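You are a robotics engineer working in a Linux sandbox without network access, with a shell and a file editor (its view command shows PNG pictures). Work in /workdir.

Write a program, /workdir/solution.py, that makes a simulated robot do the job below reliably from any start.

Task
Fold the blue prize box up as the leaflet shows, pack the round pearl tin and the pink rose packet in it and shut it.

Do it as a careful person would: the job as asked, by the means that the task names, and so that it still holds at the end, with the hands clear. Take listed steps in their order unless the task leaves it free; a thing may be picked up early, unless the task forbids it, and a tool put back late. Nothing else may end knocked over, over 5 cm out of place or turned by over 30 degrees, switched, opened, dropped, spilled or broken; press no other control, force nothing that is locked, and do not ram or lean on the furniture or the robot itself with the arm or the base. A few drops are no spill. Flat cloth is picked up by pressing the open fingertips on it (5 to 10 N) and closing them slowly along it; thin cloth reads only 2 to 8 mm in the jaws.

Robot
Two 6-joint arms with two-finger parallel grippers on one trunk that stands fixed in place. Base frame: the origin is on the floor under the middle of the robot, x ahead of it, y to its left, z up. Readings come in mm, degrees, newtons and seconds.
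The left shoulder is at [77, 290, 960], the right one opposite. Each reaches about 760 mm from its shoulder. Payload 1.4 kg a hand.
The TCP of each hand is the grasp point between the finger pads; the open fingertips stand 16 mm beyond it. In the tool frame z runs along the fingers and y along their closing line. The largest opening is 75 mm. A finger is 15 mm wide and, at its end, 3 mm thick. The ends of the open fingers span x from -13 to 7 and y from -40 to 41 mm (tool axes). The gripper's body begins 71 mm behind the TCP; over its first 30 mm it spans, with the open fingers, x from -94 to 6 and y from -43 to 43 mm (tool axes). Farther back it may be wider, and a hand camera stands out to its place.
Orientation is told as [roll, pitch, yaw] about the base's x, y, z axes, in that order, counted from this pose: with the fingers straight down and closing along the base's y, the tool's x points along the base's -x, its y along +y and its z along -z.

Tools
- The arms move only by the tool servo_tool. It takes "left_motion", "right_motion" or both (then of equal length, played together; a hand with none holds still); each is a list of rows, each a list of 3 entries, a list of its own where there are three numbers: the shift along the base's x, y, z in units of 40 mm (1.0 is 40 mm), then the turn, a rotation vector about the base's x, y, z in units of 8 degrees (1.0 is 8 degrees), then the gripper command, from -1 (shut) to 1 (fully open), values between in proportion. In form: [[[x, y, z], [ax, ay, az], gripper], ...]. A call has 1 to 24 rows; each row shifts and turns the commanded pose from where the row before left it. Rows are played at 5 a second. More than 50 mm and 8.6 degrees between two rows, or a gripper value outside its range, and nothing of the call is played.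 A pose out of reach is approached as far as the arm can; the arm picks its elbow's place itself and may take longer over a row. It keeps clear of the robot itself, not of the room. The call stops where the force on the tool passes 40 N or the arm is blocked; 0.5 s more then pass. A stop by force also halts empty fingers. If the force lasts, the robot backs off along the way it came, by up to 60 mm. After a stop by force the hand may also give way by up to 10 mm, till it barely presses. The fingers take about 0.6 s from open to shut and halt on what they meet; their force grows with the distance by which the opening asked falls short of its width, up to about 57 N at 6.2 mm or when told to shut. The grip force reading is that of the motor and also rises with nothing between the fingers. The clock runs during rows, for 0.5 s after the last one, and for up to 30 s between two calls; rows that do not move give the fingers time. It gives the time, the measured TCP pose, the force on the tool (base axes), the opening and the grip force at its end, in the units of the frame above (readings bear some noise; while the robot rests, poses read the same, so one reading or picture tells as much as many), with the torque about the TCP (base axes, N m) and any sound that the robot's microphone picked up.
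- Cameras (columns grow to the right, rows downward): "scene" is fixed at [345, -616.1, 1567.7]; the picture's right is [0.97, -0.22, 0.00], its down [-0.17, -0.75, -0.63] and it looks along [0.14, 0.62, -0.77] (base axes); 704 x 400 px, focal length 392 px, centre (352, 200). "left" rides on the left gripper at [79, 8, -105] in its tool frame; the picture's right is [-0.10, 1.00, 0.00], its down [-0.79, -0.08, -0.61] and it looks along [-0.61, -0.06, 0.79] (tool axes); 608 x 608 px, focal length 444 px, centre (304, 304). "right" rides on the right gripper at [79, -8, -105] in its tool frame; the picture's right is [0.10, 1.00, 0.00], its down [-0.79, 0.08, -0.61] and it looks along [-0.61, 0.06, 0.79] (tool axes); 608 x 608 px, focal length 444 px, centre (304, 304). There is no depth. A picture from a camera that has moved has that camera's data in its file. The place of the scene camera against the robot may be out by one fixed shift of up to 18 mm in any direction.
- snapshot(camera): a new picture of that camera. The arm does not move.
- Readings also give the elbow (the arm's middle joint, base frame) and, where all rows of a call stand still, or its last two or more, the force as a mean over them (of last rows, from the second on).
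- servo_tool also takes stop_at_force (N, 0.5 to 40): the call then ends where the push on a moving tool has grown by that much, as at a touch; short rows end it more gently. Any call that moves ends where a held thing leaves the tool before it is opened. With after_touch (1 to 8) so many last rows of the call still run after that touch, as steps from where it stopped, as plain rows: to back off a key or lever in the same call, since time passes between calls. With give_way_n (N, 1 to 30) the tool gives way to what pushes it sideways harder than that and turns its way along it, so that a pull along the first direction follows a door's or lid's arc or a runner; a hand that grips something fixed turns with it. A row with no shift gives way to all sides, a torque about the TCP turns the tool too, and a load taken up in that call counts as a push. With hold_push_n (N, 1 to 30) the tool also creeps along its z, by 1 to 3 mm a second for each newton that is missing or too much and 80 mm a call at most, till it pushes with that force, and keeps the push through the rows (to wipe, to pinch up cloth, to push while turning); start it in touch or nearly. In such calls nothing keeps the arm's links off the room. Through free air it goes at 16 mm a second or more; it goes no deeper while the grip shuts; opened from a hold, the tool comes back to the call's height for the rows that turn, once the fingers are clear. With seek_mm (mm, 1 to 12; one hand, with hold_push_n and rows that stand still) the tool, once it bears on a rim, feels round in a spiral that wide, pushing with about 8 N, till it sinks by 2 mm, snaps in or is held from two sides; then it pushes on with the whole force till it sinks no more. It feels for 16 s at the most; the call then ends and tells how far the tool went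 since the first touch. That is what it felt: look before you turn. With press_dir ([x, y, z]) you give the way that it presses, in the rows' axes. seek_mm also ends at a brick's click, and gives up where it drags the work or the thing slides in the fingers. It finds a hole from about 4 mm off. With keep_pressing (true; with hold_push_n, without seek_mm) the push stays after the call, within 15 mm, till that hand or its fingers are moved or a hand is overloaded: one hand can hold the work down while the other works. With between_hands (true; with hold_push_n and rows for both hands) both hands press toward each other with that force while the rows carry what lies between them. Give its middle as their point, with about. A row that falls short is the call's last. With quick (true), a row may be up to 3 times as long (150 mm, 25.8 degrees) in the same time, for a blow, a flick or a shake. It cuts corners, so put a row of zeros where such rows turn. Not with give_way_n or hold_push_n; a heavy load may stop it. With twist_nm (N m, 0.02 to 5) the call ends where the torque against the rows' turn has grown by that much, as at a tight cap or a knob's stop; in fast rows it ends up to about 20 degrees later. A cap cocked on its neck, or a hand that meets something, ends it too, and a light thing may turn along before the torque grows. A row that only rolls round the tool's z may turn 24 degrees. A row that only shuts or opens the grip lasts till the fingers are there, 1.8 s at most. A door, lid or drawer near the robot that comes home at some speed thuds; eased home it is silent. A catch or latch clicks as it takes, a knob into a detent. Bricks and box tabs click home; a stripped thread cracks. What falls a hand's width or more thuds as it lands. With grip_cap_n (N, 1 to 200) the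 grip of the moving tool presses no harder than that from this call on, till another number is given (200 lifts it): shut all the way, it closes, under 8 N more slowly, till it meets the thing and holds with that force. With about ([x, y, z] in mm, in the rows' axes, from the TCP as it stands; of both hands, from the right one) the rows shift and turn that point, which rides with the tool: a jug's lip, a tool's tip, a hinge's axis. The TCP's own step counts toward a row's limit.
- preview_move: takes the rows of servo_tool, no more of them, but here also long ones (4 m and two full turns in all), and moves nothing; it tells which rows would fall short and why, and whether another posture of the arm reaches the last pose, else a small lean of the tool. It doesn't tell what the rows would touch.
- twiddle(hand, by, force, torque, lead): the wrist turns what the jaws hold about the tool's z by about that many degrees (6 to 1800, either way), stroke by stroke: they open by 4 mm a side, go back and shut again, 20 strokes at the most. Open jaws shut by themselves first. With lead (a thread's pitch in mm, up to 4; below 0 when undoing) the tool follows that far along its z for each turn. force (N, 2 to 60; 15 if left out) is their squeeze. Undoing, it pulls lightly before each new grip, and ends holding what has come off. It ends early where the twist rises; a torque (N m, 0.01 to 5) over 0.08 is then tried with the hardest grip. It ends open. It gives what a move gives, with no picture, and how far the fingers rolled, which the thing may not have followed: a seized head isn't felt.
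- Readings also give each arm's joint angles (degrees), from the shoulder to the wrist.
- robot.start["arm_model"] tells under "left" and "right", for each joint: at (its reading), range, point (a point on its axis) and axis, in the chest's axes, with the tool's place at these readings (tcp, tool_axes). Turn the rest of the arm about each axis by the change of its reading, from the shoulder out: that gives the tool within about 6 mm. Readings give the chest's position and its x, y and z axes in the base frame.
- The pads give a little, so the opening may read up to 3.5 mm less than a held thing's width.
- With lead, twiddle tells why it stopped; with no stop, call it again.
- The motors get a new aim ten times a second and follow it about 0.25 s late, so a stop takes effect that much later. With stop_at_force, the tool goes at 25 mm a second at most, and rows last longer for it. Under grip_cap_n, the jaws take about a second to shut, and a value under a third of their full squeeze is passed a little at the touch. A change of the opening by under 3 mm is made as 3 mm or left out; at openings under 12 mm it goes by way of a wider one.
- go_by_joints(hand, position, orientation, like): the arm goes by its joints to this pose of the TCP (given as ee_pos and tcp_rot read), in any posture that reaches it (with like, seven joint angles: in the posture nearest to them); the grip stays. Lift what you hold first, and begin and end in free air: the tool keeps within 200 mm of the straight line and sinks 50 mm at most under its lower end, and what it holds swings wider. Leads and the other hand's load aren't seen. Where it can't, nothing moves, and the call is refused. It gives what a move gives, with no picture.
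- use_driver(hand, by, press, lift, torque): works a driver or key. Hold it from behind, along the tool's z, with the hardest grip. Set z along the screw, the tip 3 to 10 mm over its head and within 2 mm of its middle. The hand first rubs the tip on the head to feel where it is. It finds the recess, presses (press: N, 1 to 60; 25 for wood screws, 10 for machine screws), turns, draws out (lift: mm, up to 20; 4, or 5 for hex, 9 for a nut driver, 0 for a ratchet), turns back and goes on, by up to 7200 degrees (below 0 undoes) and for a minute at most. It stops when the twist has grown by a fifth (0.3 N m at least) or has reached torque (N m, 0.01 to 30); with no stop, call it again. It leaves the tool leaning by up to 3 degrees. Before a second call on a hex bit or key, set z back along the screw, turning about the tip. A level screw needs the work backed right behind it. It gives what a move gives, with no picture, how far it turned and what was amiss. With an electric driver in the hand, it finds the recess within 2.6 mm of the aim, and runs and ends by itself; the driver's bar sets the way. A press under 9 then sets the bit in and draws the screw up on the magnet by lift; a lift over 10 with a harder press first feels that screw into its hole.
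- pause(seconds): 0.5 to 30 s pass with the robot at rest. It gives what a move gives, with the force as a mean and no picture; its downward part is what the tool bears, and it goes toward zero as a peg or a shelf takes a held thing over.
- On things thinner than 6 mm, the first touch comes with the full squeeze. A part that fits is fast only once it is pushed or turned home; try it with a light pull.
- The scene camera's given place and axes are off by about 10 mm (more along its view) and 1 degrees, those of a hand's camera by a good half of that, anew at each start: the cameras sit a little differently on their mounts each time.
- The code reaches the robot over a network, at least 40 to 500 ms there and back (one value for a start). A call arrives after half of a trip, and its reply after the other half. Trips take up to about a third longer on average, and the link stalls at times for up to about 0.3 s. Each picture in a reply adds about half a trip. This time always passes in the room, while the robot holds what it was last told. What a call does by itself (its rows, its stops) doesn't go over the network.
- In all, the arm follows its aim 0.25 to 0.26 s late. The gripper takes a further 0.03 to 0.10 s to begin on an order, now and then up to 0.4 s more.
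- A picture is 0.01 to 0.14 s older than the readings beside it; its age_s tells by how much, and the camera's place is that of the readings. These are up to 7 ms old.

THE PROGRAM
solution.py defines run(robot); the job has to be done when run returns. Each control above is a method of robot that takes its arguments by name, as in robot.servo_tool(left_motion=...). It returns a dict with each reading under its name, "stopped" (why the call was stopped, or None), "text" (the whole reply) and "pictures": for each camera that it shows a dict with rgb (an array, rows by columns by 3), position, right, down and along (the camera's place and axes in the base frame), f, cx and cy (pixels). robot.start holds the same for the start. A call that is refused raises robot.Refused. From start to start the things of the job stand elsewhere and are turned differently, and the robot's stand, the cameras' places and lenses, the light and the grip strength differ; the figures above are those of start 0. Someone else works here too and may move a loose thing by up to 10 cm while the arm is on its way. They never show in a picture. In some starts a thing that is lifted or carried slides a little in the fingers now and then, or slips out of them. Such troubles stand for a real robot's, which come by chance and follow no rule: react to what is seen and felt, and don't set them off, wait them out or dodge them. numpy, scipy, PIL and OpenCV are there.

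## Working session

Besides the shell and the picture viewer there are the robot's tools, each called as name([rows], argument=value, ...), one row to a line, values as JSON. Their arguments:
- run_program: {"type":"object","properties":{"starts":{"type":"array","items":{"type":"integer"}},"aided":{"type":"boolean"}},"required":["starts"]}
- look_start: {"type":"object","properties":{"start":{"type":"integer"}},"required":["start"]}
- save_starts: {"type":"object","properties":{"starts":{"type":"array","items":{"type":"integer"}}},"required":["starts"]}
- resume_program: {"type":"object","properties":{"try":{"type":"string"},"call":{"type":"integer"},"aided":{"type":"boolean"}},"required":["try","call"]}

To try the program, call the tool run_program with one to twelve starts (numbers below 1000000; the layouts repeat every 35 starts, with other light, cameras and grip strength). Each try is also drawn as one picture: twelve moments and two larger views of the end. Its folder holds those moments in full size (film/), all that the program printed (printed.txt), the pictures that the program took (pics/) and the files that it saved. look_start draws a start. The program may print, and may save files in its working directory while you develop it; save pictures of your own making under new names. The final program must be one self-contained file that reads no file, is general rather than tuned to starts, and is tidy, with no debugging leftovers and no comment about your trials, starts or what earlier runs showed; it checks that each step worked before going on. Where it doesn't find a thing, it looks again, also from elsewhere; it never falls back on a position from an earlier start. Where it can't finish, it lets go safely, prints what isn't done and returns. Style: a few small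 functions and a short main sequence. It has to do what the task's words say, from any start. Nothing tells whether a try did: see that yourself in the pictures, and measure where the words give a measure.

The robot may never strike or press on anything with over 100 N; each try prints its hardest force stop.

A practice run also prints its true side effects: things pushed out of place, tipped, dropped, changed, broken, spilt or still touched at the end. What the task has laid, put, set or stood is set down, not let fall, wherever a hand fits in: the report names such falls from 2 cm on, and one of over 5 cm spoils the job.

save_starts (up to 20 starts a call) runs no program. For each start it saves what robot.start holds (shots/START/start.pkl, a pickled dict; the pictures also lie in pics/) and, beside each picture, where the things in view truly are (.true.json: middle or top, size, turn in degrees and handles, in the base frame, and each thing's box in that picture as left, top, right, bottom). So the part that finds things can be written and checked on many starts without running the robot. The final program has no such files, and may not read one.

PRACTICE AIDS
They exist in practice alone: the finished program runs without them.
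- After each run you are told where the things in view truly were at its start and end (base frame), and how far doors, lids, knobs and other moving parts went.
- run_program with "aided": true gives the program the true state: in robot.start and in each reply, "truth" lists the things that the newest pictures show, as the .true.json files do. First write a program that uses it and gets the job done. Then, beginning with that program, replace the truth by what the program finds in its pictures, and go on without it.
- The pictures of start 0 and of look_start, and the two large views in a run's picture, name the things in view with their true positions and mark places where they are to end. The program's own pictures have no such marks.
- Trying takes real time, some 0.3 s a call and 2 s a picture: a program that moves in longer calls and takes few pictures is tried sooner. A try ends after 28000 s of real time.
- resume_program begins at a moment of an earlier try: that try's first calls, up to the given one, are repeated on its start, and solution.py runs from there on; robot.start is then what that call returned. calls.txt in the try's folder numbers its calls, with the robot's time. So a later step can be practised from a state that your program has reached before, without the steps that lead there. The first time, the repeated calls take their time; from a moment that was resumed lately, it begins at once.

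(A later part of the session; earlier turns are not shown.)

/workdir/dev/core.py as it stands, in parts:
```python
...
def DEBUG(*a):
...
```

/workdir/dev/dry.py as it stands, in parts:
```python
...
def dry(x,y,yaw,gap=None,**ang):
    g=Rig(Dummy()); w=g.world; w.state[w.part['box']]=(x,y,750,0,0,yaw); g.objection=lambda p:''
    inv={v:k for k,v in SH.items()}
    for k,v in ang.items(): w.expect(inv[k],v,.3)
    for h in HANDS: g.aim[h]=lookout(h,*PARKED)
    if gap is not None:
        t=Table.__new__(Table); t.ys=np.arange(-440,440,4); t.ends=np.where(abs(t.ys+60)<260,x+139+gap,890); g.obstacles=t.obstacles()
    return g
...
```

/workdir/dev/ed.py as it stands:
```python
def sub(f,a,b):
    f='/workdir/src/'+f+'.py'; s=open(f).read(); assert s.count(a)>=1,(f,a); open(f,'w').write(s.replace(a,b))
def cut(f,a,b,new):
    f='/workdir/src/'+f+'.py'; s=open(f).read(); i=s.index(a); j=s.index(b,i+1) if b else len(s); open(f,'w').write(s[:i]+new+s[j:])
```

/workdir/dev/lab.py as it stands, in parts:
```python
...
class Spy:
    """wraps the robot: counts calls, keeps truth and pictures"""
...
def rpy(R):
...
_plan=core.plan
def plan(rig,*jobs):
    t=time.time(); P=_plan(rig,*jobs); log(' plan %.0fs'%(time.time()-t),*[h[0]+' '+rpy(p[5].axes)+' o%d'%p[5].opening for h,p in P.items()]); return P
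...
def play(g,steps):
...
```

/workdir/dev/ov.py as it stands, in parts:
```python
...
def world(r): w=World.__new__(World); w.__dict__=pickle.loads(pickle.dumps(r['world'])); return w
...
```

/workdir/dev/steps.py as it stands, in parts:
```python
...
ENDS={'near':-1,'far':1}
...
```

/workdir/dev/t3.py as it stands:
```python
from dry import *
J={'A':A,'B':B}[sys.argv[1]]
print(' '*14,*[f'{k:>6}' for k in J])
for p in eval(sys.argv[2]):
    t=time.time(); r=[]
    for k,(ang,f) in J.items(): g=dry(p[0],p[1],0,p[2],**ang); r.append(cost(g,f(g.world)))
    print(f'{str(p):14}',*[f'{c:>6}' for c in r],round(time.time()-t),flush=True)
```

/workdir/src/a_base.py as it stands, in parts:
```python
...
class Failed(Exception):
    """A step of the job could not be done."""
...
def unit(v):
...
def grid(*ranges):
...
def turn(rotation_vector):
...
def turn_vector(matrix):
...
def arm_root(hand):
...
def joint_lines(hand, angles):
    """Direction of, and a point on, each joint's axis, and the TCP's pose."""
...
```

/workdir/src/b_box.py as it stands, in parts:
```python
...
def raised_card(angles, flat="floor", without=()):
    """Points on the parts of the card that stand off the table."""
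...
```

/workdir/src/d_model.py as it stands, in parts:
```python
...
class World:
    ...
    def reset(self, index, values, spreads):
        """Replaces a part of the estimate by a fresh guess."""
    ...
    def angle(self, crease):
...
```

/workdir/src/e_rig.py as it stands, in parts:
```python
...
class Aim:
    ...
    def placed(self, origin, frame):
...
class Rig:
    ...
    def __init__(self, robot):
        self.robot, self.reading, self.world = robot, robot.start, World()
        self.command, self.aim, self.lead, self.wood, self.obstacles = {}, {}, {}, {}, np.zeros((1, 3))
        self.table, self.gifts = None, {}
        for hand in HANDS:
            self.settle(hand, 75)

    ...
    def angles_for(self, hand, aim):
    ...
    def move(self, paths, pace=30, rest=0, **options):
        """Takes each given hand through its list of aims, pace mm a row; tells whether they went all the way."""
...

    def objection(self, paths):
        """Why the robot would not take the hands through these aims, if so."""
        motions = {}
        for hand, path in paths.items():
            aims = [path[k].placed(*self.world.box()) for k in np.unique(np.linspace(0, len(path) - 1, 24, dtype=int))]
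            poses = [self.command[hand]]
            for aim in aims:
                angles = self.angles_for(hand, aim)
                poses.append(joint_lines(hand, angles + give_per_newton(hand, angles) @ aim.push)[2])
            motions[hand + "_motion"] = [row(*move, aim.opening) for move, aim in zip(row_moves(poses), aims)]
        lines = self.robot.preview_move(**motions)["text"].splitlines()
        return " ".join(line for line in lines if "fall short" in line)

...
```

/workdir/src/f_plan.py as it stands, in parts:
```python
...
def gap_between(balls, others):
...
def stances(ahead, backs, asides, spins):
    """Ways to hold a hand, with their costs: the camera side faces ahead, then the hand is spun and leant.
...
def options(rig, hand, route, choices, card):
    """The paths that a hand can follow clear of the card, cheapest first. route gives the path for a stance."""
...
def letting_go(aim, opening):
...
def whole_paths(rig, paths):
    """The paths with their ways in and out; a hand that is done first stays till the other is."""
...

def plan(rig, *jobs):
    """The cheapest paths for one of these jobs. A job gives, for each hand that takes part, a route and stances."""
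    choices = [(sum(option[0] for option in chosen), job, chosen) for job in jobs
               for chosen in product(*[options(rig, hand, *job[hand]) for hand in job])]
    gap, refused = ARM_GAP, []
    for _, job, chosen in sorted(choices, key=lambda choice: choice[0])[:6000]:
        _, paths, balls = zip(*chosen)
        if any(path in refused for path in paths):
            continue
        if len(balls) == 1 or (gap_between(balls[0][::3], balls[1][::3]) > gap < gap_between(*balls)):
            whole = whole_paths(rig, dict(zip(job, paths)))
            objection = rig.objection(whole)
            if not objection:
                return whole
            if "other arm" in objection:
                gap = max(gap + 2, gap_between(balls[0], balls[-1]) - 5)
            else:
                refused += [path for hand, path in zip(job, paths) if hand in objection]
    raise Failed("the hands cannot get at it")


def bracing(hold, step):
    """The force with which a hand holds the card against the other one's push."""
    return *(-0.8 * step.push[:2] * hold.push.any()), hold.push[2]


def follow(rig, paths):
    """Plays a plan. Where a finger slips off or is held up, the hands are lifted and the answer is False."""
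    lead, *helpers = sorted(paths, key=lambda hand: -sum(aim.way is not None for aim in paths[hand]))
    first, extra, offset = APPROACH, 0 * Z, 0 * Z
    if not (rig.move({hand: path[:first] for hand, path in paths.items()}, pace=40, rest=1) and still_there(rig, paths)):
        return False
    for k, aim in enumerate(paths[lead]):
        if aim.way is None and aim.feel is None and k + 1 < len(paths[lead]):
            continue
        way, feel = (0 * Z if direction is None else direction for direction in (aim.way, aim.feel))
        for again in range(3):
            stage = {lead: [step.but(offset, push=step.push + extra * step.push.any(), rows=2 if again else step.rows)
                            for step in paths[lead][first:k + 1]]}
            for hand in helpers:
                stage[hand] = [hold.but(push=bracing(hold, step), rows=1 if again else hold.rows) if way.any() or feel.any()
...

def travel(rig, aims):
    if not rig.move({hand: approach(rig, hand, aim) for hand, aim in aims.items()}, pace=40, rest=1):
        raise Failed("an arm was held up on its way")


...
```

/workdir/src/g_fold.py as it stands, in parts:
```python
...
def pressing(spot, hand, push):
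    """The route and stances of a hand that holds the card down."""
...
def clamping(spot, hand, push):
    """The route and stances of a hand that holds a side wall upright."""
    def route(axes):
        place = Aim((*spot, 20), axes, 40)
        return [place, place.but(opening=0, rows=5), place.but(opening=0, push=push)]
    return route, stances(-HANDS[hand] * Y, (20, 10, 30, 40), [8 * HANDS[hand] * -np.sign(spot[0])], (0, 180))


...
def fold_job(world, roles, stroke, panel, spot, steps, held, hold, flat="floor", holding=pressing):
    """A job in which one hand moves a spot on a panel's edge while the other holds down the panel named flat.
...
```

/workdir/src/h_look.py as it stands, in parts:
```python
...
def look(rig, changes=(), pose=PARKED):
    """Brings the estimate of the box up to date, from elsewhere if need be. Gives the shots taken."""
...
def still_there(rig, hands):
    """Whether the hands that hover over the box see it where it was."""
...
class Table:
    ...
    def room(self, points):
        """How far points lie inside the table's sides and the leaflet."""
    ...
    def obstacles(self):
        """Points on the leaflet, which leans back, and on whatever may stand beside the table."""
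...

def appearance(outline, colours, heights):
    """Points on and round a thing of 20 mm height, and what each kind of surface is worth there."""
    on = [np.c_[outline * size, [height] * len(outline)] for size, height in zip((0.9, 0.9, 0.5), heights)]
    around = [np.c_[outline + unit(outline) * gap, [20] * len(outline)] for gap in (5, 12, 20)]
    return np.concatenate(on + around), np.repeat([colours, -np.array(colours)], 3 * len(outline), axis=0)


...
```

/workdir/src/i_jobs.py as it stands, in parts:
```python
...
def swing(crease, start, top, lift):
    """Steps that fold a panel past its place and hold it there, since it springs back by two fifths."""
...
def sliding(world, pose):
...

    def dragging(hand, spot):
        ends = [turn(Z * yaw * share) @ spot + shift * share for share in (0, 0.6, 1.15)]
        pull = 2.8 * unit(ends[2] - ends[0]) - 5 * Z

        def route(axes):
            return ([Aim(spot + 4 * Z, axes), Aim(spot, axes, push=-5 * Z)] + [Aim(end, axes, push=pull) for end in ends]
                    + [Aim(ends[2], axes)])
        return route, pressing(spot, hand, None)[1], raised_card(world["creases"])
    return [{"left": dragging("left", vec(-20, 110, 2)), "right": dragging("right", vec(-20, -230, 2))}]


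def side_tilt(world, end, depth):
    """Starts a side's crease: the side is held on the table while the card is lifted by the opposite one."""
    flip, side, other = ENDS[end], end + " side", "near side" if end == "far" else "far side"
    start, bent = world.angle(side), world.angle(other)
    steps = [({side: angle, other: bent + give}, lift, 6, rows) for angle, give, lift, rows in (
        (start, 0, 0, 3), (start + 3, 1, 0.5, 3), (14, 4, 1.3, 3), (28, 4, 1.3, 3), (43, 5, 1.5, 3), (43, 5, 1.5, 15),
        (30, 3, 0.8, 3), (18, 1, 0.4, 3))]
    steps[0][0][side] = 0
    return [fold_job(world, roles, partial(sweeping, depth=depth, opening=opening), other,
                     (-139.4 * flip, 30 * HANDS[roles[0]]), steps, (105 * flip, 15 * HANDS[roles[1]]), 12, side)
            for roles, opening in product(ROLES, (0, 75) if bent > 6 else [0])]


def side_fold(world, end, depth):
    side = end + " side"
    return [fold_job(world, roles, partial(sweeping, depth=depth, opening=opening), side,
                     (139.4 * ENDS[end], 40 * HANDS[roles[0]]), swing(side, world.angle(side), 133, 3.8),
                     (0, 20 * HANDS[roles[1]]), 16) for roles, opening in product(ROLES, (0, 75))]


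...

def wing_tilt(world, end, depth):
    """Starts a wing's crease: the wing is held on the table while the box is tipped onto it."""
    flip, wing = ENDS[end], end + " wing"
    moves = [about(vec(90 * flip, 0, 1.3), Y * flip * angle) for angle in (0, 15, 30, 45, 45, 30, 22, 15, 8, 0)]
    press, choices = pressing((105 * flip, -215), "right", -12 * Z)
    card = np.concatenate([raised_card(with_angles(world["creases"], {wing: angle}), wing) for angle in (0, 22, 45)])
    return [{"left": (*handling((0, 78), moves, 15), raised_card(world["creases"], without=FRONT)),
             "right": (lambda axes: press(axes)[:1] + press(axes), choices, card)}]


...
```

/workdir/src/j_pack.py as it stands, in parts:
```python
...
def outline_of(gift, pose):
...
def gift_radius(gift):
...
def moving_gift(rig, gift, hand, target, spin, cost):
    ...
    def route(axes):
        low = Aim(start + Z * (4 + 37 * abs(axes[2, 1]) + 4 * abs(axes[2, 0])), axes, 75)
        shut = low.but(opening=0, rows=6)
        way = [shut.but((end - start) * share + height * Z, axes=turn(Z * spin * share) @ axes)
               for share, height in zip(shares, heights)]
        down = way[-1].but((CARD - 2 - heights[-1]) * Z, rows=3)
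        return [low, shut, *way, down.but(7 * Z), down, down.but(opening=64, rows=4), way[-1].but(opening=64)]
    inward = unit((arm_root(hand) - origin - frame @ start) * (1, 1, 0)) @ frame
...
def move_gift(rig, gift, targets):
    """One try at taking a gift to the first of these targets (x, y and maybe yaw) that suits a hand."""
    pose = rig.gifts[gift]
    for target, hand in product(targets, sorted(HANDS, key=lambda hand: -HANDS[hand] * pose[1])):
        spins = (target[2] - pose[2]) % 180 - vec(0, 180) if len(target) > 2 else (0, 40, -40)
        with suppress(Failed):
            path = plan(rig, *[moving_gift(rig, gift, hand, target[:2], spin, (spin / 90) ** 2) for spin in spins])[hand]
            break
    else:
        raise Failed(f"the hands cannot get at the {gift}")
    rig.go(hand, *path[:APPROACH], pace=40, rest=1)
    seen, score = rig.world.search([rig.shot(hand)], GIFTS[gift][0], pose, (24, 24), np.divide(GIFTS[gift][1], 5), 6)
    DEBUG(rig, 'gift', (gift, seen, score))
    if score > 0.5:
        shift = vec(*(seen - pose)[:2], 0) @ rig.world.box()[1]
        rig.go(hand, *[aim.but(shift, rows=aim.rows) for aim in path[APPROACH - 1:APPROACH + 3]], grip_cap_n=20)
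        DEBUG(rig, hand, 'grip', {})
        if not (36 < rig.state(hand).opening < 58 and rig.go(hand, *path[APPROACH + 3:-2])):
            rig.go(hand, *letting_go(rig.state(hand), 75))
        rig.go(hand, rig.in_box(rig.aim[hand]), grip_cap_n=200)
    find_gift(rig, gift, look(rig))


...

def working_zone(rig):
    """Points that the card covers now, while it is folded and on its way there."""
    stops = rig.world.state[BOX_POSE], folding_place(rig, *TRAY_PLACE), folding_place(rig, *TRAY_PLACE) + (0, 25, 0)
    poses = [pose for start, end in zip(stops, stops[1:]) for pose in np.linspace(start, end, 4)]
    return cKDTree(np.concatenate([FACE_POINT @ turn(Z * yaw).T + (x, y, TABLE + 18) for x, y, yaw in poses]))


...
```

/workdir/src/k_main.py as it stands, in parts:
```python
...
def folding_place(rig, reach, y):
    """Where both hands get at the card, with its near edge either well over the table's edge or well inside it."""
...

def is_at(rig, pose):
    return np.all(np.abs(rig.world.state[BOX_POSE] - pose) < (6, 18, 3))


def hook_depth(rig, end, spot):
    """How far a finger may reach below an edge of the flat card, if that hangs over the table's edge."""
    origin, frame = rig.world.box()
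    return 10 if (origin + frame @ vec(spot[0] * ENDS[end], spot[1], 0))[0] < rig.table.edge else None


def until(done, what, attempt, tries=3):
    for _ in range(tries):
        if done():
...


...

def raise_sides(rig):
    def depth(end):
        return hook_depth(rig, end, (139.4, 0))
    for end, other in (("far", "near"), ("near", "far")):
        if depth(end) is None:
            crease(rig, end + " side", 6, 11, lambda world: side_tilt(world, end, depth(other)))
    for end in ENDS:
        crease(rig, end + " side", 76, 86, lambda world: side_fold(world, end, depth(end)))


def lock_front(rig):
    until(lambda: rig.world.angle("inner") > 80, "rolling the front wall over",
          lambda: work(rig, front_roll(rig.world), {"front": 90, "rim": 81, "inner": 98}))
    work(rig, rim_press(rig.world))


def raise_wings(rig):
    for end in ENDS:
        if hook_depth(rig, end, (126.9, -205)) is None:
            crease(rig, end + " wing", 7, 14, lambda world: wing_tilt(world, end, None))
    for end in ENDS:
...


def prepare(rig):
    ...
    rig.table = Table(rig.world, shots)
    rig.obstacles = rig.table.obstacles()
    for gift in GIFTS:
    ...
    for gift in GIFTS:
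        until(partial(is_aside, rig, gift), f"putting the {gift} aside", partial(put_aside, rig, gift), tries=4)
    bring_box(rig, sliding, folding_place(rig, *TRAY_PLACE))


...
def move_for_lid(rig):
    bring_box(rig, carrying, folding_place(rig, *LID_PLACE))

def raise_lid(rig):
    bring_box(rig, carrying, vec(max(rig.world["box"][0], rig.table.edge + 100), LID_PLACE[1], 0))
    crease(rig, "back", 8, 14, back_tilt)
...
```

View /workdir/pics/a.png

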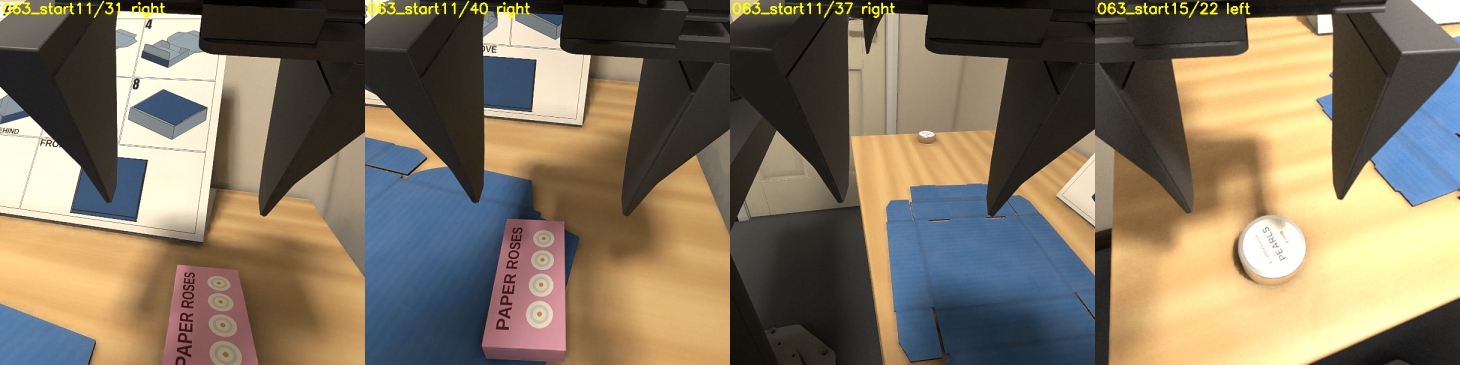

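```bash
cd /workdir/dev; python - <<'EOF'
from ed import *
cut('h_look','def appearance(',None,'''def appearance(outline, colours):
    """Points on and round a gift, and what each kind of surface is worth there."""
    rings = [(outline * size, height) for size, height in ((0.92, 0), (0.92, GIFT_HEIGHT), (0.5, GIFT_HEIGHT))]
    rings += [(outline + unit(outline) * gap, height) for gap, height in ((5, 0), (5, GIFT_HEIGHT), (20, GIFT_HEIGHT / 2))]
    return (np.concatenate([np.insert(ring, 2, height, axis=1) for ring, height in rings]),
            np.repeat([colours, -np.array(colours)], 3 * len(outline), axis=0))


GIFT_HEIGHT = 20
ROUND = np.array([25 * turn(Z * angle)[:2, 0] for angle in range(0, 360, 30)])
OBLONG = np.array([spot for spot in grid(np.linspace(-45, 45, 5), (-22.5, 0, 22.5)) if spot[1] or abs(spot[0]) == 45])
GIFTS = {"pearl tin": (appearance(ROUND, (-1, -1, -1, 1, 0)), [0], ROUND),
         "rose packet": (appearance(OBLONG, (-1, -1, 1, 0.5, 0)), range(-90, 90, 30), OBLONG)}


''')
sub('j_pack','return [low, shut, *way,','return [low.but(-55 * axes[:, 2]), low.but(rows=4), shut, *way,')
sub('j_pack','path[APPROACH - 1:APPROACH + 3]','path[APPROACH + 1:APPROACH + 4]')
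sub('j_pack','path[APPROACH + 3:-2]','path[APPROACH + 4:-2]')
cut('j_pack','def working_zone(',None,'''def working_zone(rig, first=0):
    """Points that the card covers now, on its way to where it is folded and there; the first poses are left out."""
    stops = rig.world.state[BOX_POSE], folding_place(rig, *TRAY_PLACE), folding_place(rig, *TRAY_PLACE) + (0, 25, 0)
    poses = [pose for start, end in zip(stops, stops[1:]) for pose in np.linspace(start, end, 4)][first:]
    return cKDTree(np.concatenate([FACE_POINT @ turn(Z * yaw).T + (x, y, TABLE + 18) for x, y, yaw in poses]))


def is_aside(rig, gift):
    return working_zone(rig, first=1).query(outline_of(gift, rig.gifts[gift]))[0].min() > 18


def put_aside(rig, gift):
    pose, radius = rig.gifts[gift], gift_radius(gift)
    spots = grid(np.arange(max(rig.table.edge + radius + 20, 280), 620, 15), rig.table.ys[::4], [TABLE + 20])
    others = [(*place[:2], TABLE) for name, place in rig.gifts.items() if name != gift]
    spare = np.min([rig.table.room(spots) - 20, working_zone(rig).query(spots)[0] - 35, cdist(spots, others)[:, 0] - 90], axis=0)
    reach = cdist(spots[:, :2], [arm_root(hand)[:2] for hand in HANDS]).min(axis=1)
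    costs = np.linalg.norm(spots[:, :2] - pose[:2], axis=1) + 3 * np.maximum(reach - 480, 0) + 30 * np.maximum(radius - spare, 0)
    move_gift(rig, gift, spots[np.argsort(costs)[:24:4], :2])


''')
# clamp stance
sub('g_fold','stances(-HANDS[hand] * Y, (20, 10, 30, 40), [8 * HANDS[hand] * -np.sign(spot[0])], (0, 180))',
 'stances(inward * X, [8], vec(20, 10, 30, 40) * -inward * HANDS[hand], (90, -90))')
sub('g_fold','''        return [place, place.but(opening=0, rows=5), place.but(opening=0, push=push)]
''','''        return [place, place.but(opening=0, rows=5), place.but(opening=0, push=push)]
    inward = -np.sign(spot[0])
''')
# tilt
cut('i_jobs','def side_tilt(','def side_fold(','''def side_tilt(world, end):
    """Starts a side's crease: the side is held on the table while the card is lifted by the opposite one."""
    flip, side, other = ENDS[end], end + " side", "near side" if end == "far" else "far side"
    bent = world.angle(other)
    steps = [({side: angle, other: bent + give}, *rest) for angle, give, *rest in (
        (0, 0, 0, 6, 3), (3, 1, 0.5, 6, 2), (7, 2, 1.1, 6, 2), (13, 3, 1.3, 5.5, 3), (22, 3, 1.3, 5, 3),
        (32, 4, 1.3, 5, 3), (43, 4, 1.4, 4.5, 3), (43, 4, 1.4, 4.5, 10), (28, 3, 0.8, 4, 3), (15, 1, 0.4, 3, 3))]
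    return [fold_job(world, roles, partial(sweeping, opening=opening), other,
                     (-139.4 * flip, 30 * HANDS[roles[0]]), steps, (105 * flip, 15 * HANDS[roles[1]]), 12, side)
            for roles, opening in product(ROLES, (0, 75) if bent > 8 else [75])]


''')
sub('i_jobs','swing(side, world.angle(side), 133, 3.8)','swing(side, world.angle(side), 142, 3.8)')
sub('i_jobs','def wing_tilt(world, end, depth):','def wing_tilt(world, end):')
cut('i_jobs','    def dragging(','def side_tilt(','''    def dragging(hand, spot):
        way = turn(Z * yaw) @ spot + shift - spot
        pull, end = 2.8 * unit(way) - 5 * Z, spot + 1.15 * way + 5 * unit(way)
        middle = turn(Z * yaw * 0.6) @ spot + shift * 0.6

        def route(axes):
            rows = np.linalg.norm(way) // 40 + 2
            return [Aim(spot + 4 * Z, axes), Aim(spot, axes, push=-5 * Z), Aim(middle, axes, 0, pull, rows),
                    Aim(end, axes, 0, pull, rows), Aim(end, axes)]
        return route, pressing(spot, hand, None)[1], raised_card(world["creases"])
    return [{"left": dragging("left", vec(-20, 110 if world.angle("front") < 5 else 30, 2)),
             "right": dragging("right", vec(-20, -230, 2))}]


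''')
sub('k_main','side_tilt(world, end, depth(other))','side_tilt(world, end)')
sub('k_main','''for end, other in (("far", "near"), ("near", "far")):''','for end in ENDS:')
sub('k_main','wing_tilt(world, end, None)','wing_tilt(world, end)')
cut('k_main','def is_at(','def hook_depth(','')
cut('k_main','def until(','def raise_sides(','''def until(done, what, attempt, tries=4):
    for _ in range(tries):
        if done():
            return
        DEBUG(None, 'step', what)
        attempt()
    if not done():
        raise Failed(what + " did not come off")


def bring_box(rig, slack=(9, 18, 3.5)):
    """Brings the box to its place, unless it lies that near it."""
    def attempt():
        moving = carrying if rig.world.angle("inner") > 80 else sliding
        if follow(rig, plan(rig, *moving(rig.world, rig.place))):
            way = np.abs(rig.place - rig.world.state[BOX_POSE])
            rig.world.reset(BOX_POSE, rig.place, 3 + 0.15 * way + 0.03 * way.max())
        look(rig)
    until(lambda: np.all(np.abs(rig.world.state[BOX_POSE] - rig.place) < slack), "moving the box", attempt, tries=5)


def work(rig, jobs, changes=()):
    """Does one of the jobs that come into question and looks at what has come of it."""
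    bring_box(rig, slack=(20, 40, 9))
    follow(rig, plan(rig, *jobs(rig.world)))
    return look(rig, changes)


def crease(rig, name, least, rest, jobs, **others):
    """Works a crease until it stays at the least angle; rest is where it should come to lie."""
    until(lambda: rig.world.angle(name) > least, "folding the " + name, partial(work, rig, jobs, {name: rest, **others}))


''')
cut('k_main','def lock_front(','def raise_wings(','''def lock_front(rig):
    crease(rig, "inner", 80, 98, front_roll, front=90, rim=81)
    work(rig, rim_press)


''')
sub('k_main','''    bring_box(rig, sliding, folding_place(rig, *TRAY_PLACE))''','''    bring_box(rig)''')
sub('k_main','''    rig.obstacles = rig.table.obstacles()''','''    rig.obstacles, rig.place = rig.table.obstacles(), folding_place(rig, *TRAY_PLACE)''')
sub('j_pack','folding_place(rig, *TRAY_PLACE), folding_place(rig, *TRAY_PLACE)','rig.place, rig.place')
sub('k_main','''    bring_box(rig, carrying, folding_place(rig, *LID_PLACE))''','''    rig.place = folding_place(rig, *LID_PLACE)
    bring_box(rig)''')
sub('k_main','''    bring_box(rig, carrying, vec(max(rig.world["box"][0], rig.table.edge + 100), LID_PLACE[1], 0))''','''    rig.place[0] = max(rig.place[0], rig.table.edge + 100)
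    bring_box(rig)''')
sub('k_main',', tries=4)\n    bring',')\n    bring')
sub('e_rig','self.table, self.gifts = None, {}','self.table, self.place, self.gifts = None, None, {}')
# preview margin
sub('e_rig','''    def objection(self, paths):
        """Why the robot would not take the hands through these aims, if so."""''','''    def objection(self, paths, margin):
        """Why the robot would not take the hands through these aims, if they came nearer it and each other by a margin."""''')
sub('e_rig','''                angles = self.angles_for(hand, aim)
                poses.append(joint_lines(hand, angles + give''','''                angles = self.angles_for(hand, aim.but(-margin * vec(0.7, HANDS[hand], 0) * aim.push.any()))
                poses.append(joint_lines(hand, angles + give''')
cut('f_plan','def plan(','def travel(','''def plan(rig, *jobs):
    """The cheapest paths for one of these jobs. A job gives, for each hand that takes part, a route and stances."""
    choices = [(sum(option[0] for option in chosen), job, chosen) for job in jobs
               for chosen in product(*[options(rig, hand, *job[hand]) for hand in job])]
    for margin in (9, 0):
        gap, refused = ARM_GAP, []
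        for _, job, chosen in sorted(choices, key=lambda choice: choice[0])[:6000]:
            _, paths, balls = zip(*chosen)
            if any(path in refused for path in paths):
                continue
            if len(balls) == 1 or (gap_between(balls[0][::3], balls[1][::3]) > gap < gap_between(*balls)):
                whole = whole_paths(rig, dict(zip(job, paths)))
                objection = rig.objection(whole, margin)
                if not objection:
                    return whole
                if "other arm" in objection:
                    gap = max(gap + 2, gap_between(balls[0], balls[-1]) - 5)
                else:
                    refused += [path for hand, path in zip(job, paths) if hand in objection]
    raise Failed("the hands cannot get at it")


def bracing(hold, step):
    """The force with which a hand holds the card against the other one's push."""
    return *(-0.8 * step.push[:2] * hold.push.any()), hold.push[2]


def drift(rig, hand, aim):
    """The shift and turn on the table by which a hand, and with it the wall that it grips, has left its aim."""
    state = rig.state(hand)
    normal, wanted = state.axes[:, 1] * (1, 1, 0), aim.axes[:, 1] * (1, 1, 0)
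    frame = turn(np.degrees(np.cross(wanted, normal)))
    return (state.tip - frame @ aim.tip) * (1, 1, 0), frame


def follow(rig, paths):
    """Plays a plan. Where a finger slips off or is held up, the hands are lifted and the answer is False."""
    lead, *helpers = sorted(paths, key=lambda hand: -sum(aim.way is not None for aim in paths[hand]))
    first, extra, offset, shifted = APPROACH, 0 * Z, 0 * Z, (0 * Z, np.eye(3))
    if not (rig.move({hand: path[:first] for hand, path in paths.items()}, pace=40, rest=1) and still_there(rig, paths)):
        return False
    for k, aim in enumerate(paths[lead]):
        if aim.way is None and aim.feel is None and k + 1 < len(paths[lead]):
            continue
        way, feel = (0 * Z if direction is None else direction for direction in (aim.way, aim.feel))
        for again in range(3):
            stage = {lead: [step.placed(*shifted).but(offset, push=step.push + extra * step.push.any(), rows=2 if again else step.rows)
                            for step in paths[lead][first:k + 1]]}
            for hand in helpers:
                stage[hand] = [hold.but(push=bracing(hold, step), rows=1 if again else hold.rows) if way.any() or feel.any()
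                               else hold for hold, step in zip(paths[hand][first:], stage[lead])]
            moved, first = rig.move(stage, pace=40), k
            for hand in helpers:
                if paths[hand][APPROACH].opening > paths[hand][k].opening == 0:
                    shifted = drift(rig, hand, paths[hand][k])
            miss = aim.placed(*shifted).tip + offset - rig.state(lead).tip
            DEBUG(rig, lead, '%d x(%.1f,%.1f,%.1f) m(%.0f,%.0f,%.0f)' % (k - 4, *extra, *miss) + (' d(%.0f,%.0f,%.1f)' % (*shifted[0][:2], turn_vector(shifted[1])[2]) if shifted[0].any() else ''), paths)
            if not moved and "left the tool" in rig.reading["text"]:
                continue
            extra = np.clip(extra + 0.08 * miss * way.any(), -4, 4)
            if not moved or miss @ way < 5 or np.linalg.norm(miss) > 30:
                break
        if not moved or miss @ way > 12 or abs(miss @ feel) > 16 or np.linalg.norm(miss) > 30:
            for hand in (lead, *helpers):
                rig.go(hand, *letting_go(rig.state(hand), paths[hand][-1].opening))
            return False
        first, offset = k + 1, offset - feel * (miss @ feel)
    return True


''')
EOF
sed -i "s/side_tilt(w,'\(far\|near\)',[A-Za-z0-9]*)/side_tilt(w,'\1')/g; s/wing_tilt(w,'\(far\|near\)',None)/wing_tilt(w,'\1')/g; s/g.objection=lambda p:''/g.objection=lambda *p:''/" dry.py
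python - <<'EOF'
from dry import *
for h,x in product(HANDS,(94,-94)): print(h,x,[rpy(a) for c,a in clamping((x,0),h,Z)[1][:2]])
EOF
python t3.py A "[(390,15,30)]"; cat > ../solution.py <<'EOF'
import sys; sys.path.insert(0,'/workdir/dev')
from lab import *
def run(robot):
    play(Rig(Spy(robot)),STEPS)
EOF
cp ../solution.py stub.py
```

```text
left 94 ['lean(8,20) yaw 93', 'lean(8,20) yaw -87']
left -94 ['lean(-8,20) yaw -93', 'lean(-8,20) yaw 87']
right 94 ['lean(8,-20) yaw 87', 'lean(8,-20) yaw -93']
right -94 ['lean(-8,-20) yaw -87', 'lean(-8,-20) yaw 93']
               tFhook  tFpry  tNpry    tN2    tF2     sF sNhook     sN    FFE    FBE    NFE    NBE   roll    rim
(390, 15, 30)     1.7    1.7    3.3    3.3    1.7    3.6    4.0    4.1    1.3    1.3    1.2    1.2    1.0    2.0 31
```

run_program(starts=[15,5,7,11,22], aided=true)

```text
start 15: the program ran to its end; ended at 494 s after 269 calls; force stops 0; side effects: none; picture: runs/066_start15/film.png
truly, at the start (base frame, mm): blue prize box middle [461.0, -76.0, 751.0], turned -175.0 degrees; round pearl tin middle [360.0, 229.0, 760.0], turned 10.0 degrees; blue prize box inside top [461.0, -78.0, 753.0], turned -175.0 degrees; pink rose packet middle [588.0, -475.0, 760.0], turned -86.0 degrees; blue prize box right back ear middle [355.0, -191.0, 751.0], turned to 0.0 degrees (shut 90.0, open 0.0); blue prize box right front ear middle [337.0, 21.0, 751.0], turned to -0.0 degrees (shut 90.0, open 0.0); blue prize box right lid wing middle [375.0, -294.0, 751.0], turned to 0.0 degrees (shut 90.0, open 0.0); blue prize box right side middle [346.0, -86.0, 751.0], turned to 0.0 degrees (shut 90.0, open 0.0); blue prize box back wall middle [470.0, -181.0, 751.0], turned to -0.0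 degrees (shut 90.0, open 0.0); blue prize box lid middle [479.0, -281.0, 751.0], turned to 0.0 degrees (shut 90.0, open 0.0); blue prize box wall top middle [449.0, 57.0, 751.0], turned to -0.0 degrees (shut 90.0, open 0.0); blue prize box inner wall middle [447.0, 84.0, 751.0], turned to 0.0 degrees (shut 90.0, open 0.0); blue prize box front wall middle [452.0, 30.0, 751.0], turned to -0.0 degrees (shut 90.0, open 0.0); blue prize box lid flap middle [488.0, -377.0, 751.0], turned to 0.0 degrees (shut 90.0, open 0.0); blue prize box left back ear middle [585.0, -170.0, 751.0], turned to 0.0 degrees (shut 90.0, open 0.0); blue prize box left lid wing middle [585.0, -275.0, 751.0], turned to 0.0 degrees (shut 90.0, open 0.0)
truly, at the end (base frame, mm): blue prize box middle [375.0, 24.0, 752.0], turned 174.0 degrees; round pearl tin middle [361.0, 290.0, 760.0], turned 10.0 degrees; blue prize box inside top [374.0, 22.0, 753.0], turned 174.0 degrees; pink rose packet middle [588.0, -475.0, 760.0], turned -86.0 degrees; blue prize box lid flap middle [342.0, -277.0, 752.0], turned to 0.1 degrees (shut 90.0, open 0.0); blue prize box inner wall middle [388.0, 143.0, 793.0], turned to 57.6 degrees (shut 90.0, open 0.0); blue prize box wall top middle [389.0, 152.0, 769.0], turned to 42.3 degrees (shut 90.0, open 0.0); blue prize box lid middle [352.0, -181.0, 751.0], turned to 0.0 degrees (shut 90.0, open 0.0); blue prize box left lid wing middle [457.0, -196.0, 752.0], turned to 1.2 degrees (shut 90.0, open 0.0); blue prize box right front ear middle [317.0, 111.0, 780.0], turned to 86.5 degrees (shut 90.0, open 0.0); blue prize box front wall middle [386.0, 128.0, 759.0], turned to 17.5 degrees (shut 90.0, open 0.0); blue prize box right lid wing middle [247.0,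 -173.0, 752.0], turned to 0.4 degrees (shut 90.0, open 0.0); blue prize box left front ear middle [451.0, 97.0, 781.0], turned to 85.5 degrees (shut 90.0, open 0.0); blue prize box back wall middle [363.0, -81.0, 752.0], turned to -0.0 degrees (shut 90.0, open 0.0); blue prize box left back ear middle [435.0, -64.0, 780.0], turned to 83.6 degrees (shut 90.0, open 0.0); blue prize box right back ear middle [298.0, -48.0, 780.0], turned to 87.6 degrees (shut 90.0, open 0.0)
truly, parts that move: blue prize box right back ear turns from 90 (shut) to 0 (open) degrees: 0 at the start, -4 to 153.4 on the way, 87.6 at the end; blue prize box right front ear turns from 90 (shut) to 0 (open) degrees: -0 at the start, -4 to 152.6 on the way, 86.5 at the end; blue prize box right lid wing turns from 90 (shut) to 0 (open) degrees: 0 at the start, 0 to 0.5 on the way, 0.4 at the end; blue prize box right side turns from 90 (shut) to 0 (open) degrees: 0 at the start, -0.4 to 136.5 on the way, 80.2 at the end; blue prize box back wall turns from 90 (shut) to 0 (open) degrees: -0 at the start, -1.3 to 12.8 on the way, -0 at the end; blue prize box lid turns from 90 (shut) to 0 (open) degrees: 0 at the start, -0.4 to 5.4 on the way, 0 at the end; blue prize box wall top turns from 90 (shut) to 0 (open) degrees: -0 at the start, -0 to 76.5 on the way, 42.3 at the end; blue prize box inner wall turns from 90 (shut) to 0 (open) degrees: 0 at the start, 0 to 108.1 on the way, 57.6 at the end

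start 5: the program ran to its end; ended at 618 s after 288 calls; force stops 0; side effects: none; picture: runs/066_start5/film.png
truly, at the start (base frame, mm): blue prize box middle [317.0, -15.0, 751.0], turned 176.0 degrees; round pearl tin middle [344.0, 264.0, 760.0], turned -54.0 degrees; blue prize box inside top [317.0, -17.0, 753.0], turned 176.0 degrees; blue prize box wall top middle [327.0, 117.0, 751.0], turned to -0.0 degrees (shut 90.0, open 0.0); blue prize box front wall middle [325.0, 90.0, 751.0], turned to -0.0 degrees (shut 90.0, open 0.0); blue prize box inner wall middle [329.0, 144.0, 751.0], turned to 0.0 degrees (shut 90.0, open 0.0); blue prize box right front ear middle [210.0, 100.0, 751.0], turned to -0.0 degrees (shut 90.0, open 0.0); blue prize box back wall middle [309.0, -121.0, 751.0], turned to -0.0 degrees (shut 90.0, open 0.0); blue prize box lid middle [302.0, -221.0, 751.0], turned to 0.0 degrees (shut 90.0, open 0.0); blue prize box left front ear middle [441.0, 83.0, 751.0], turned to -0.0 degrees (shut 90.0, open 0.0); blue prize box left back ear middle [424.0, -129.0, 751.0], turned to 0.0 degrees (shut 90.0, open 0.0); blue prize box right back ear middle [194.0, -112.0, 751.0], turned to 0.0 degrees (shut 90.0, open 0.0); blue prize box right side middle [202.0, -7.0, 751.0], turned to 0.0 degrees (shut 90.0, open 0.0); blue prize box left lid wing middle [406.0, -232.0, 751.0], turned to 0.0 degrees (shut 90.0, open 0.0); blue prize box right lid wing middle [196.0, -216.0, 751.0], turned to 0.0 degrees (shut 90.0, open 0.0); blue prize box left side middle [433.0, -24.0, 751.0], turned to 0.0 degrees (shut 90.0, open 0.0)
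truly, at the end (base frame, mm): blue prize box middle [384.0, 88.0, 752.0], turned 179.0 degrees; round pearl tin middle [333.0, 300.0, 760.0], turned -53.0 degrees; blue prize box inside top [384.0, 86.0, 753.0], turned 179.0 degrees; pink rose packet middle [536.0, -349.0, 760.0], turned -42.0 degrees; blue prize box inner wall middle [385.0, 218.0, 810.0], turned to 8.6 degrees (shut 90.0, open 0.0); blue prize box wall top middle [385.0, 208.0, 785.0], turned to 21.0 degrees (shut 90.0, open 0.0); blue prize box lid flap middle [381.0, -215.0, 752.0], turned to 0.2 degrees (shut 90.0, open 0.0); blue prize box right front ear middle [317.0, 168.0, 780.0], turned to 87.9 degrees (shut 90.0, open 0.0); blue prize box front wall middle [384.0, 188.0, 767.0], turned to 39.2 degrees (shut 90.0, open 0.0); blue prize box left front ear middle [452.0, 168.0, 781.0], turned to 84.0 degrees (shut 90.0, open 0.0); blue prize box lid middle [382.0, -119.0, 751.0], turned to 0.0 degrees (shut 90.0, open 0.0); blue prize box right lid wing middle [276.0, -121.0, 752.0], turned to 1.1 degrees (shut 90.0, open 0.0); blue prize box right side middle [288.0, 89.0, 775.0], turned to 79.9 degrees (shut 90.0, open 0.0); blue prize box left lid wing middle [487.0, -123.0, 751.0], turned to -0.0 degrees (shut 90.0, open 0.0); blue prize box left side middle [480.0, 87.0, 775.0], turned to 78.4 degrees (shut 90.0, open 0.0); blue prize box back wall middle [383.0, -18.0, 752.0], turned to -0.0 degrees (shut 90.0, open 0.0)
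truly, parts that move: blue prize box wall top turns from 90 (shut) to 0 (open) degrees: -0 at the start, -0 to 97.8 on the way, 21 at the end; blue prize box front wall turns from 90 (shut) to 0 (open) degrees: -0 at the start, -0 to 90.7 on the way, 39.2 at the end; blue prize box inner wall turns from 90 (shut) to 0 (open) degrees: 0 at the start, 0 to 62.3 on the way, 8.6 at the end; blue prize box right front ear turns from 90 (shut) to 0 (open) degrees: -0 at the start, -4.2 to 153.6 on the way, 87.9 at the end; blue prize box back wall turns from 90 (shut) to 0 (open) degrees: -0 at the start, -1.2 to 13.2 on the way, -0 at the end; blue prize box lid turns from 90 (shut) to 0 (open) degrees: 0 at the start, -0.3 to 5.4 on the way, 0 at the end; blue prize box left front ear turns from 90 (shut) to 0 (open) degrees: -0 at the start, -1.8 to 147.7 on the way, 84 at the end; blue prize box left back ear turns from 90 (shut) to 0 (open) degrees: 0 at the start, -1.8 to 150.8 on the way, 85.4 at the end

start 7: the program ran to its end; ended at 507 s after 238 calls; force stops 0; side effects: none; picture: runs/066_start7/film.png
truly, at the start (base frame, mm): blue prize box middle [472.0, -150.0, 752.0], turned -20.0 degrees; round pearl tin middle [508.0, 340.0, 760.0], turned -49.0 degrees; blue prize box inside top [472.0, -148.0, 753.0], turned -20.0 degrees; pink rose packet middle [642.0, -406.0, 760.0], turned 95.0 degrees; blue prize box inner wall middle [416.0, -300.0, 751.0], turned to 0.0 degrees (shut 90.0, open 0.0); blue prize box wall top middle [425.0, -275.0, 752.0], turned to 0.0 degrees (shut 90.0, open 0.0); blue prize box left front ear middle [326.0, -210.0, 752.0], turned to 0.0 degrees (shut 90.0, open 0.0); blue prize box front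 wall middle [435.0, -249.0, 752.0], turned to 0.0 degrees (shut 90.0, open 0.0); blue prize box left lid wing middle [446.0, 83.0, 751.0], turned to 0.0 degrees (shut 90.0, open 0.0); cotton craft rag middle [628.0, -672.0, 951.0], its own corners [[742.0, -562.0, 951.0], [524.0, -556.0, 951.0], [518.0, -776.0, 951.0], [735.0, -782.0, 951.0]], 100% lying open; blue prize box right front ear middle [543.0, -291.0, 752.0], turned to -0.0 degrees (shut 90.0, open 0.0)
truly, at the end (base frame, mm): blue prize box middle [373.0, 0.0, 751.0], turned 1.0 degrees; round pearl tin middle [508.0, 340.0, 760.0], turned -49.0 degrees; blue prize box inside top [373.0, 2.0, 753.0], turned 1.0 degrees; pink rose packet middle [642.0, -406.0, 760.0], turned 95.0 degrees; blue prize box lid flap middle [366.0, 302.0, 752.0], turned to 0.2 degrees (shut 90.0, open 0.0); blue prize box lid middle [368.0, 206.0, 752.0], turned to -0.1 degrees (shut 90.0, open 0.0); blue prize box inner wall middle [377.0, -134.0, 791.0], turned to 28.3 degrees (shut 90.0, open 0.0); blue prize box left lid wing middle [263.0, 207.0, 752.0], turned to 0.2 degrees (shut 90.0, open 0.0); blue prize box wall top middle [377.0, -130.0, 765.0], turned to 44.4 degrees (shut 90.0, open 0.0); blue prize box right lid wing middle [474.0, 212.0, 752.0], turned to 1.3 degrees (shut 90.0, open 0.0); blue prize box front wall middle [376.0, -105.0, 757.0], turned to 12.5 degrees (shut 90.0, open 0.0); blue prize box left front ear middle [308.0, -80.0, 780.0], turned to 88.9 degrees (shut 90.0, open 0.0); blue prize box back wall middle [371.0, 106.0, 752.0], turned to 0.1 degrees (shut 90.0, open 0.0); blue prize box left back ear middle [302.0, 77.0, 780.0], turned to 89.3 degrees (shut 90.0, open 0.0); blue prize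 box right front ear middle [442.0, -79.0, 780.0], turned to 85.5 degrees (shut 90.0, open 0.0); blue prize box right back ear middle [440.0, 82.0, 780.0], turned to 85.3 degrees (shut 90.0, open 0.0)
truly, parts that move: blue prize box inner wall turns from 90 (shut) to 0 (open) degrees: 0 at the start, 0 to 68.3 on the way, 28.3 at the end; blue prize box wall top turns from 90 (shut) to 0 (open) degrees: 0 at the start, 0 to 98.6 on the way, 44.4 at the end; blue prize box left front ear turns from 90 (shut) to 0 (open) degrees: 0 at the start, -1.1 to 155.7 on the way, 88.9 at the end; blue prize box front wall turns from 90 (shut) to 0 (open) degrees: 0 at the start, -0.1 to 91 on the way, 12.5 at the end; blue prize box left lid wing turns from 90 (shut) to 0 (open) degrees: 0 at the start, 0 to 0.2 on the way, 0.2 at the end; blue prize box right front ear turns from 90 (shut) to 0 (open) degrees: -0 at the start, -5.1 to 149.7 on the way, 85.5 at the end; blue prize box left side turns from 90 (shut) to 0 (open) degrees: 0 at the start, -1.4 to 134.8 on the way, 79.4 at the end; blue prize box right side turns from 90 (shut) to 0 (open) degrees: 0 at the start, 0 to 137.1 on the way, 80.3 at the end

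start 11: the program ran to its end; ended at 515 s after 270 calls; force stops 0; side effects: none; picture: runs/066_start11/film.png
truly, at the start (base frame, mm): blue prize box middle [502.0, -171.0, 751.0], turned 174.0 degrees; round pearl tin middle [447.0, 175.0, 760.0], turned -38.0 degrees; blue prize box inside top [501.0, -172.0, 753.0], turned 174.0 degrees; pink rose packet middle [619.0, -505.0, 760.0], turned 9.0 degrees; blue prize box right front ear middle [399.0, -51.0, 751.0], turned to -0.0 degrees (shut 90.0, open 0.0); blue prize box right side middle [387.0, -158.0, 751.0], turned to 0.0 degrees (shut 90.0, open 0.0); blue prize box right lid wing middle [373.0, -367.0, 751.0], turned to 0.0 degrees (shut 90.0, open 0.0); blue prize box inner wall middle [520.0, -12.0, 751.0], turned to 0.0 degrees (shut 90.0, open 0.0); blue prize box wall top middle [517.0, -38.0, 751.0], turned to -0.0 degrees (shut 90.0, open 0.0); blue prize box front wall middle [513.0, -66.0, 751.0], turned to -0.0 degrees (shut 90.0, open 0.0); blue prize box lid flap middle [468.0, -471.0, 751.0], turned to 0.0 degrees (shut 90.0, open 0.0); blue prize box lid middle [478.0, -376.0, 751.0], turned to 0.0 degrees (shut 90.0, open 0.0); blue prize box right back ear middle [375.0, -262.0, 751.0], turned to 0.0 degrees (shut 90.0, open 0.0); blue prize box left front ear middle [628.0, -77.0, 751.0], turned to -0.0 degrees (shut 90.0, open 0.0); blue prize box back wall middle [490.0, -276.0, 751.0], turned to -0.0 degrees (shut 90.0, open 0.0)
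truly, at the end (base frame, mm): blue prize box middle [379.0, 41.0, 752.0], turned 176.0 degrees; round pearl tin middle [536.0, 245.0, 760.0], turned -38.0 degrees; blue prize box inside top [378.0, 39.0, 753.0], turned 176.0 degrees; pink rose packet middle [619.0, -505.0, 760.0], turned 9.0 degrees; blue prize box inner wall middle [388.0, 178.0, 785.0], turned to 45.3 degrees (shut 90.0, open 0.0); blue prize box lid flap middle [359.0, -261.0, 752.0], turned to 0.3 degrees (shut 90.0, open 0.0); blue prize box wall top middle [387.0, 173.0, 760.0], turned to 31.4 degrees (shut 90.0, open 0.0); blue prize box right front ear middle [317.0, 124.0, 781.0], turned to 88.5 degrees (shut 90.0, open 0.0); blue prize box front wall middle [386.0, 146.0, 755.0], turned to 7.2 degrees (shut 90.0, open 0.0); blue prize box lid middle [365.0, -165.0, 751.0], turned to 0.0 degrees (shut 90.0, open 0.0); blue prize box left front ear middle [451.0, 117.0, 780.0], turned to 85.1 degrees (shut 90.0, open 0.0); blue prize box right lid wing middle [260.0, -161.0, 752.0], turned to 0.2 degrees (shut 90.0, open 0.0); blue prize box left lid wing middle [470.0, -175.0, 752.0], turned to 1.2 degrees (shut 90.0, open 0.0); blue prize box right side middle [283.0, 47.0, 775.0], turned to 79.3 degrees (shut 90.0, open 0.0); blue prize box back wall middle [372.0, -65.0, 752.0], turned to -0.0 degrees (shut 90.0, open 0.0); blue prize box right back ear middle [304.0, -33.0, 780.0], turned to 88.0 degrees (shut 90.0, open 0.0)
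truly, parts that move: blue prize box right front ear turns from 90 (shut) to 0 (open) degrees: -0 at the start, -1.9 to 162.3 on the way, 88.5 at the end; blue prize box right side turns from 90 (shut) to 0 (open) degrees: 0 at the start, -2.6 to 135.3 on the way, 79.3 at the end; blue prize box right lid wing turns from 90 (shut) to 0 (open) degrees: 0 at the start, 0 to 0.3 on the way, 0.2 at the end; blue prize box inner wall turns from 90 (shut) to 0 (open) degrees: 0 at the start, 0 to 109.6 on the way, 45.3 at the end; blue prize box wall top turns from 90 (shut) to 0 (open) degrees: -0 at the start, -0.1 to 73.7 on the way, 31.4 at the end; blue prize box front wall turns from 90 (shut) to 0 (open) degrees: -0 at the start, -0 to 90.6 on the way, 7.2 at the end; blue prize box lid flap turns from 90 (shut) to 0 (open) degrees: 0 at the start, 0 to 0.3 on the way, 0.3 at the end; blue prize box lid turns from 90 (shut) to 0 (open) degrees: 0 at the start, -0.4 to 5.9 on the way, 0 at the end

start 22: the program ran to its end; ended at 461 s after 232 calls; force stops 0; side effects: none; picture: runs/066_start22/film.png
truly, at the start (base frame, mm): blue prize box middle [464.0, 49.0, 751.0], turned -172.0 degrees; round pearl tin middle [453.0, 352.0, 760.0], turned -33.0 degrees; blue prize box inside top [465.0, 47.0, 753.0], turned -172.0 degrees; pink rose packet middle [585.0, -325.0, 760.0], turned -4.0 degrees; blue prize box right front ear middle [335.0, 140.0, 751.0], turned to -0.0 degrees (shut 90.0, open 0.0); blue prize box right side middle [350.0, 33.0, 751.0], turned to 0.0 degrees (shut 90.0, open 0.0); blue prize box front wall middle [450.0, 154.0, 751.0], turned to -0.0 degrees (shut 90.0, open 0.0); blue prize box wall top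 middle [446.0, 181.0, 751.0], turned to -0.0 degrees (shut 90.0, open 0.0); blue prize box inner wall middle [442.0, 208.0, 751.0], turned to 0.0 degrees (shut 90.0, open 0.0); blue prize box right back ear middle [364.0, -71.0, 751.0], turned to 0.0 degrees (shut 90.0, open 0.0); blue prize box left front ear middle [564.0, 171.0, 751.0], turned to -0.0 degrees (shut 90.0, open 0.0); blue prize box back wall middle [479.0, -56.0, 751.0], turned to -0.0 degrees (shut 90.0, open 0.0); blue prize box left side middle [579.0, 65.0, 751.0], turned to 0.0 degrees (shut 90.0, open 0.0); cotton craft rag middle [578.0, -672.0, 951.0], its own corners [[692.0, -562.0, 951.0], [474.0, -556.0, 951.0], [468.0, -776.0, 951.0], [685.0, -782.0, 951.0]], 100% lying open; blue prize box right lid wing middle [388.0, -173.0, 751.0], turned to 0.0 degrees (shut 90.0, open 0.0); blue prize box left back ear middle [593.0, -39.0, 751.0], turned to 0.0 degrees (shut 90.0, open 0.0)
truly, at the end (base frame, mm): blue prize box middle [395.0, 2.0, 751.0], turned 176.0 degrees; round pearl tin middle [453.0, 352.0, 760.0], turned -33.0 degrees; blue prize box inside top [395.0, 0.0, 753.0], turned 176.0 degrees; pink rose packet middle [585.0, -325.0, 760.0], turned -4.0 degrees; blue prize box lid flap middle [375.0, -300.0, 752.0], turned to 0.2 degrees (shut 90.0, open 0.0); blue prize box inner wall middle [404.0, 132.0, 785.0], turned to 55.1 degrees (shut 90.0, open 0.0); blue prize box lid middle [381.0, -204.0, 752.0], turned to -0.1 degrees (shut 90.0, open 0.0); blue prize box left lid wing middle [486.0, -214.0, 752.0], turned to 1.4 degrees (shut 90.0, open 0.0); blue prize box wall top middle [404.0, 134.0, 760.0], turned to 37.2 degrees (shut 90.0, open 0.0); blue prize box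 left back ear middle [458.0, -82.0, 779.0], turned to 86.4 degrees (shut 90.0, open 0.0); blue prize box left front ear middle [467.0, 78.0, 780.0], turned to 85.2 degrees (shut 90.0, open 0.0); blue prize box right lid wing middle [276.0, -200.0, 752.0], turned to 1.2 degrees (shut 90.0, open 0.0); blue prize box back wall middle [388.0, -104.0, 752.0], turned to 0.1 degrees (shut 90.0, open 0.0); blue prize box front wall middle [402.0, 107.0, 754.0], turned to 6.7 degrees (shut 90.0, open 0.0); blue prize box right back ear middle [320.0, -71.0, 780.0], turned to 90.8 degrees (shut 90.0, open 0.0); blue prize box right front ear middle [333.0, 86.0, 781.0], turned to 86.6 degrees (shut 90.0, open 0.0)
truly, parts that move: blue prize box right front ear turns from 90 (shut) to 0 (open) degrees: -0 at the start, -0.2 to 150 on the way, 86.6 at the end; blue prize box right side turns from 90 (shut) to 0 (open) degrees: 0 at the start, 0 to 134 on the way, 78.2 at the end; blue prize box front wall turns from 90 (shut) to 0 (open) degrees: -0 at the start, -0 to 90.7 on the way, 6.7 at the end; blue prize box wall top turns from 90 (shut) to 0 (open) degrees: -0 at the start, -0 to 72.6 on the way, 37.2 at the end; blue prize box inner wall turns from 90 (shut) to 0 (open) degrees: 0 at the start, 0 to 110.1 on the way, 55.1 at the end; blue prize box right back ear turns from 90 (shut) to 0 (open) degrees: 0 at the start, -0.2 to 156.5 on the way, 90.8 at the end; blue prize box left front ear turns from 90 (shut) to 0 (open) degrees: -0 at the start, -6.6 to 148.5 on the way, 85.2 at the end; blue prize box back wall turns from 90 (shut) to 0 (open) degrees: -0 at the start, -1.2 to 13.2 on the way, 0.1 at the end
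```

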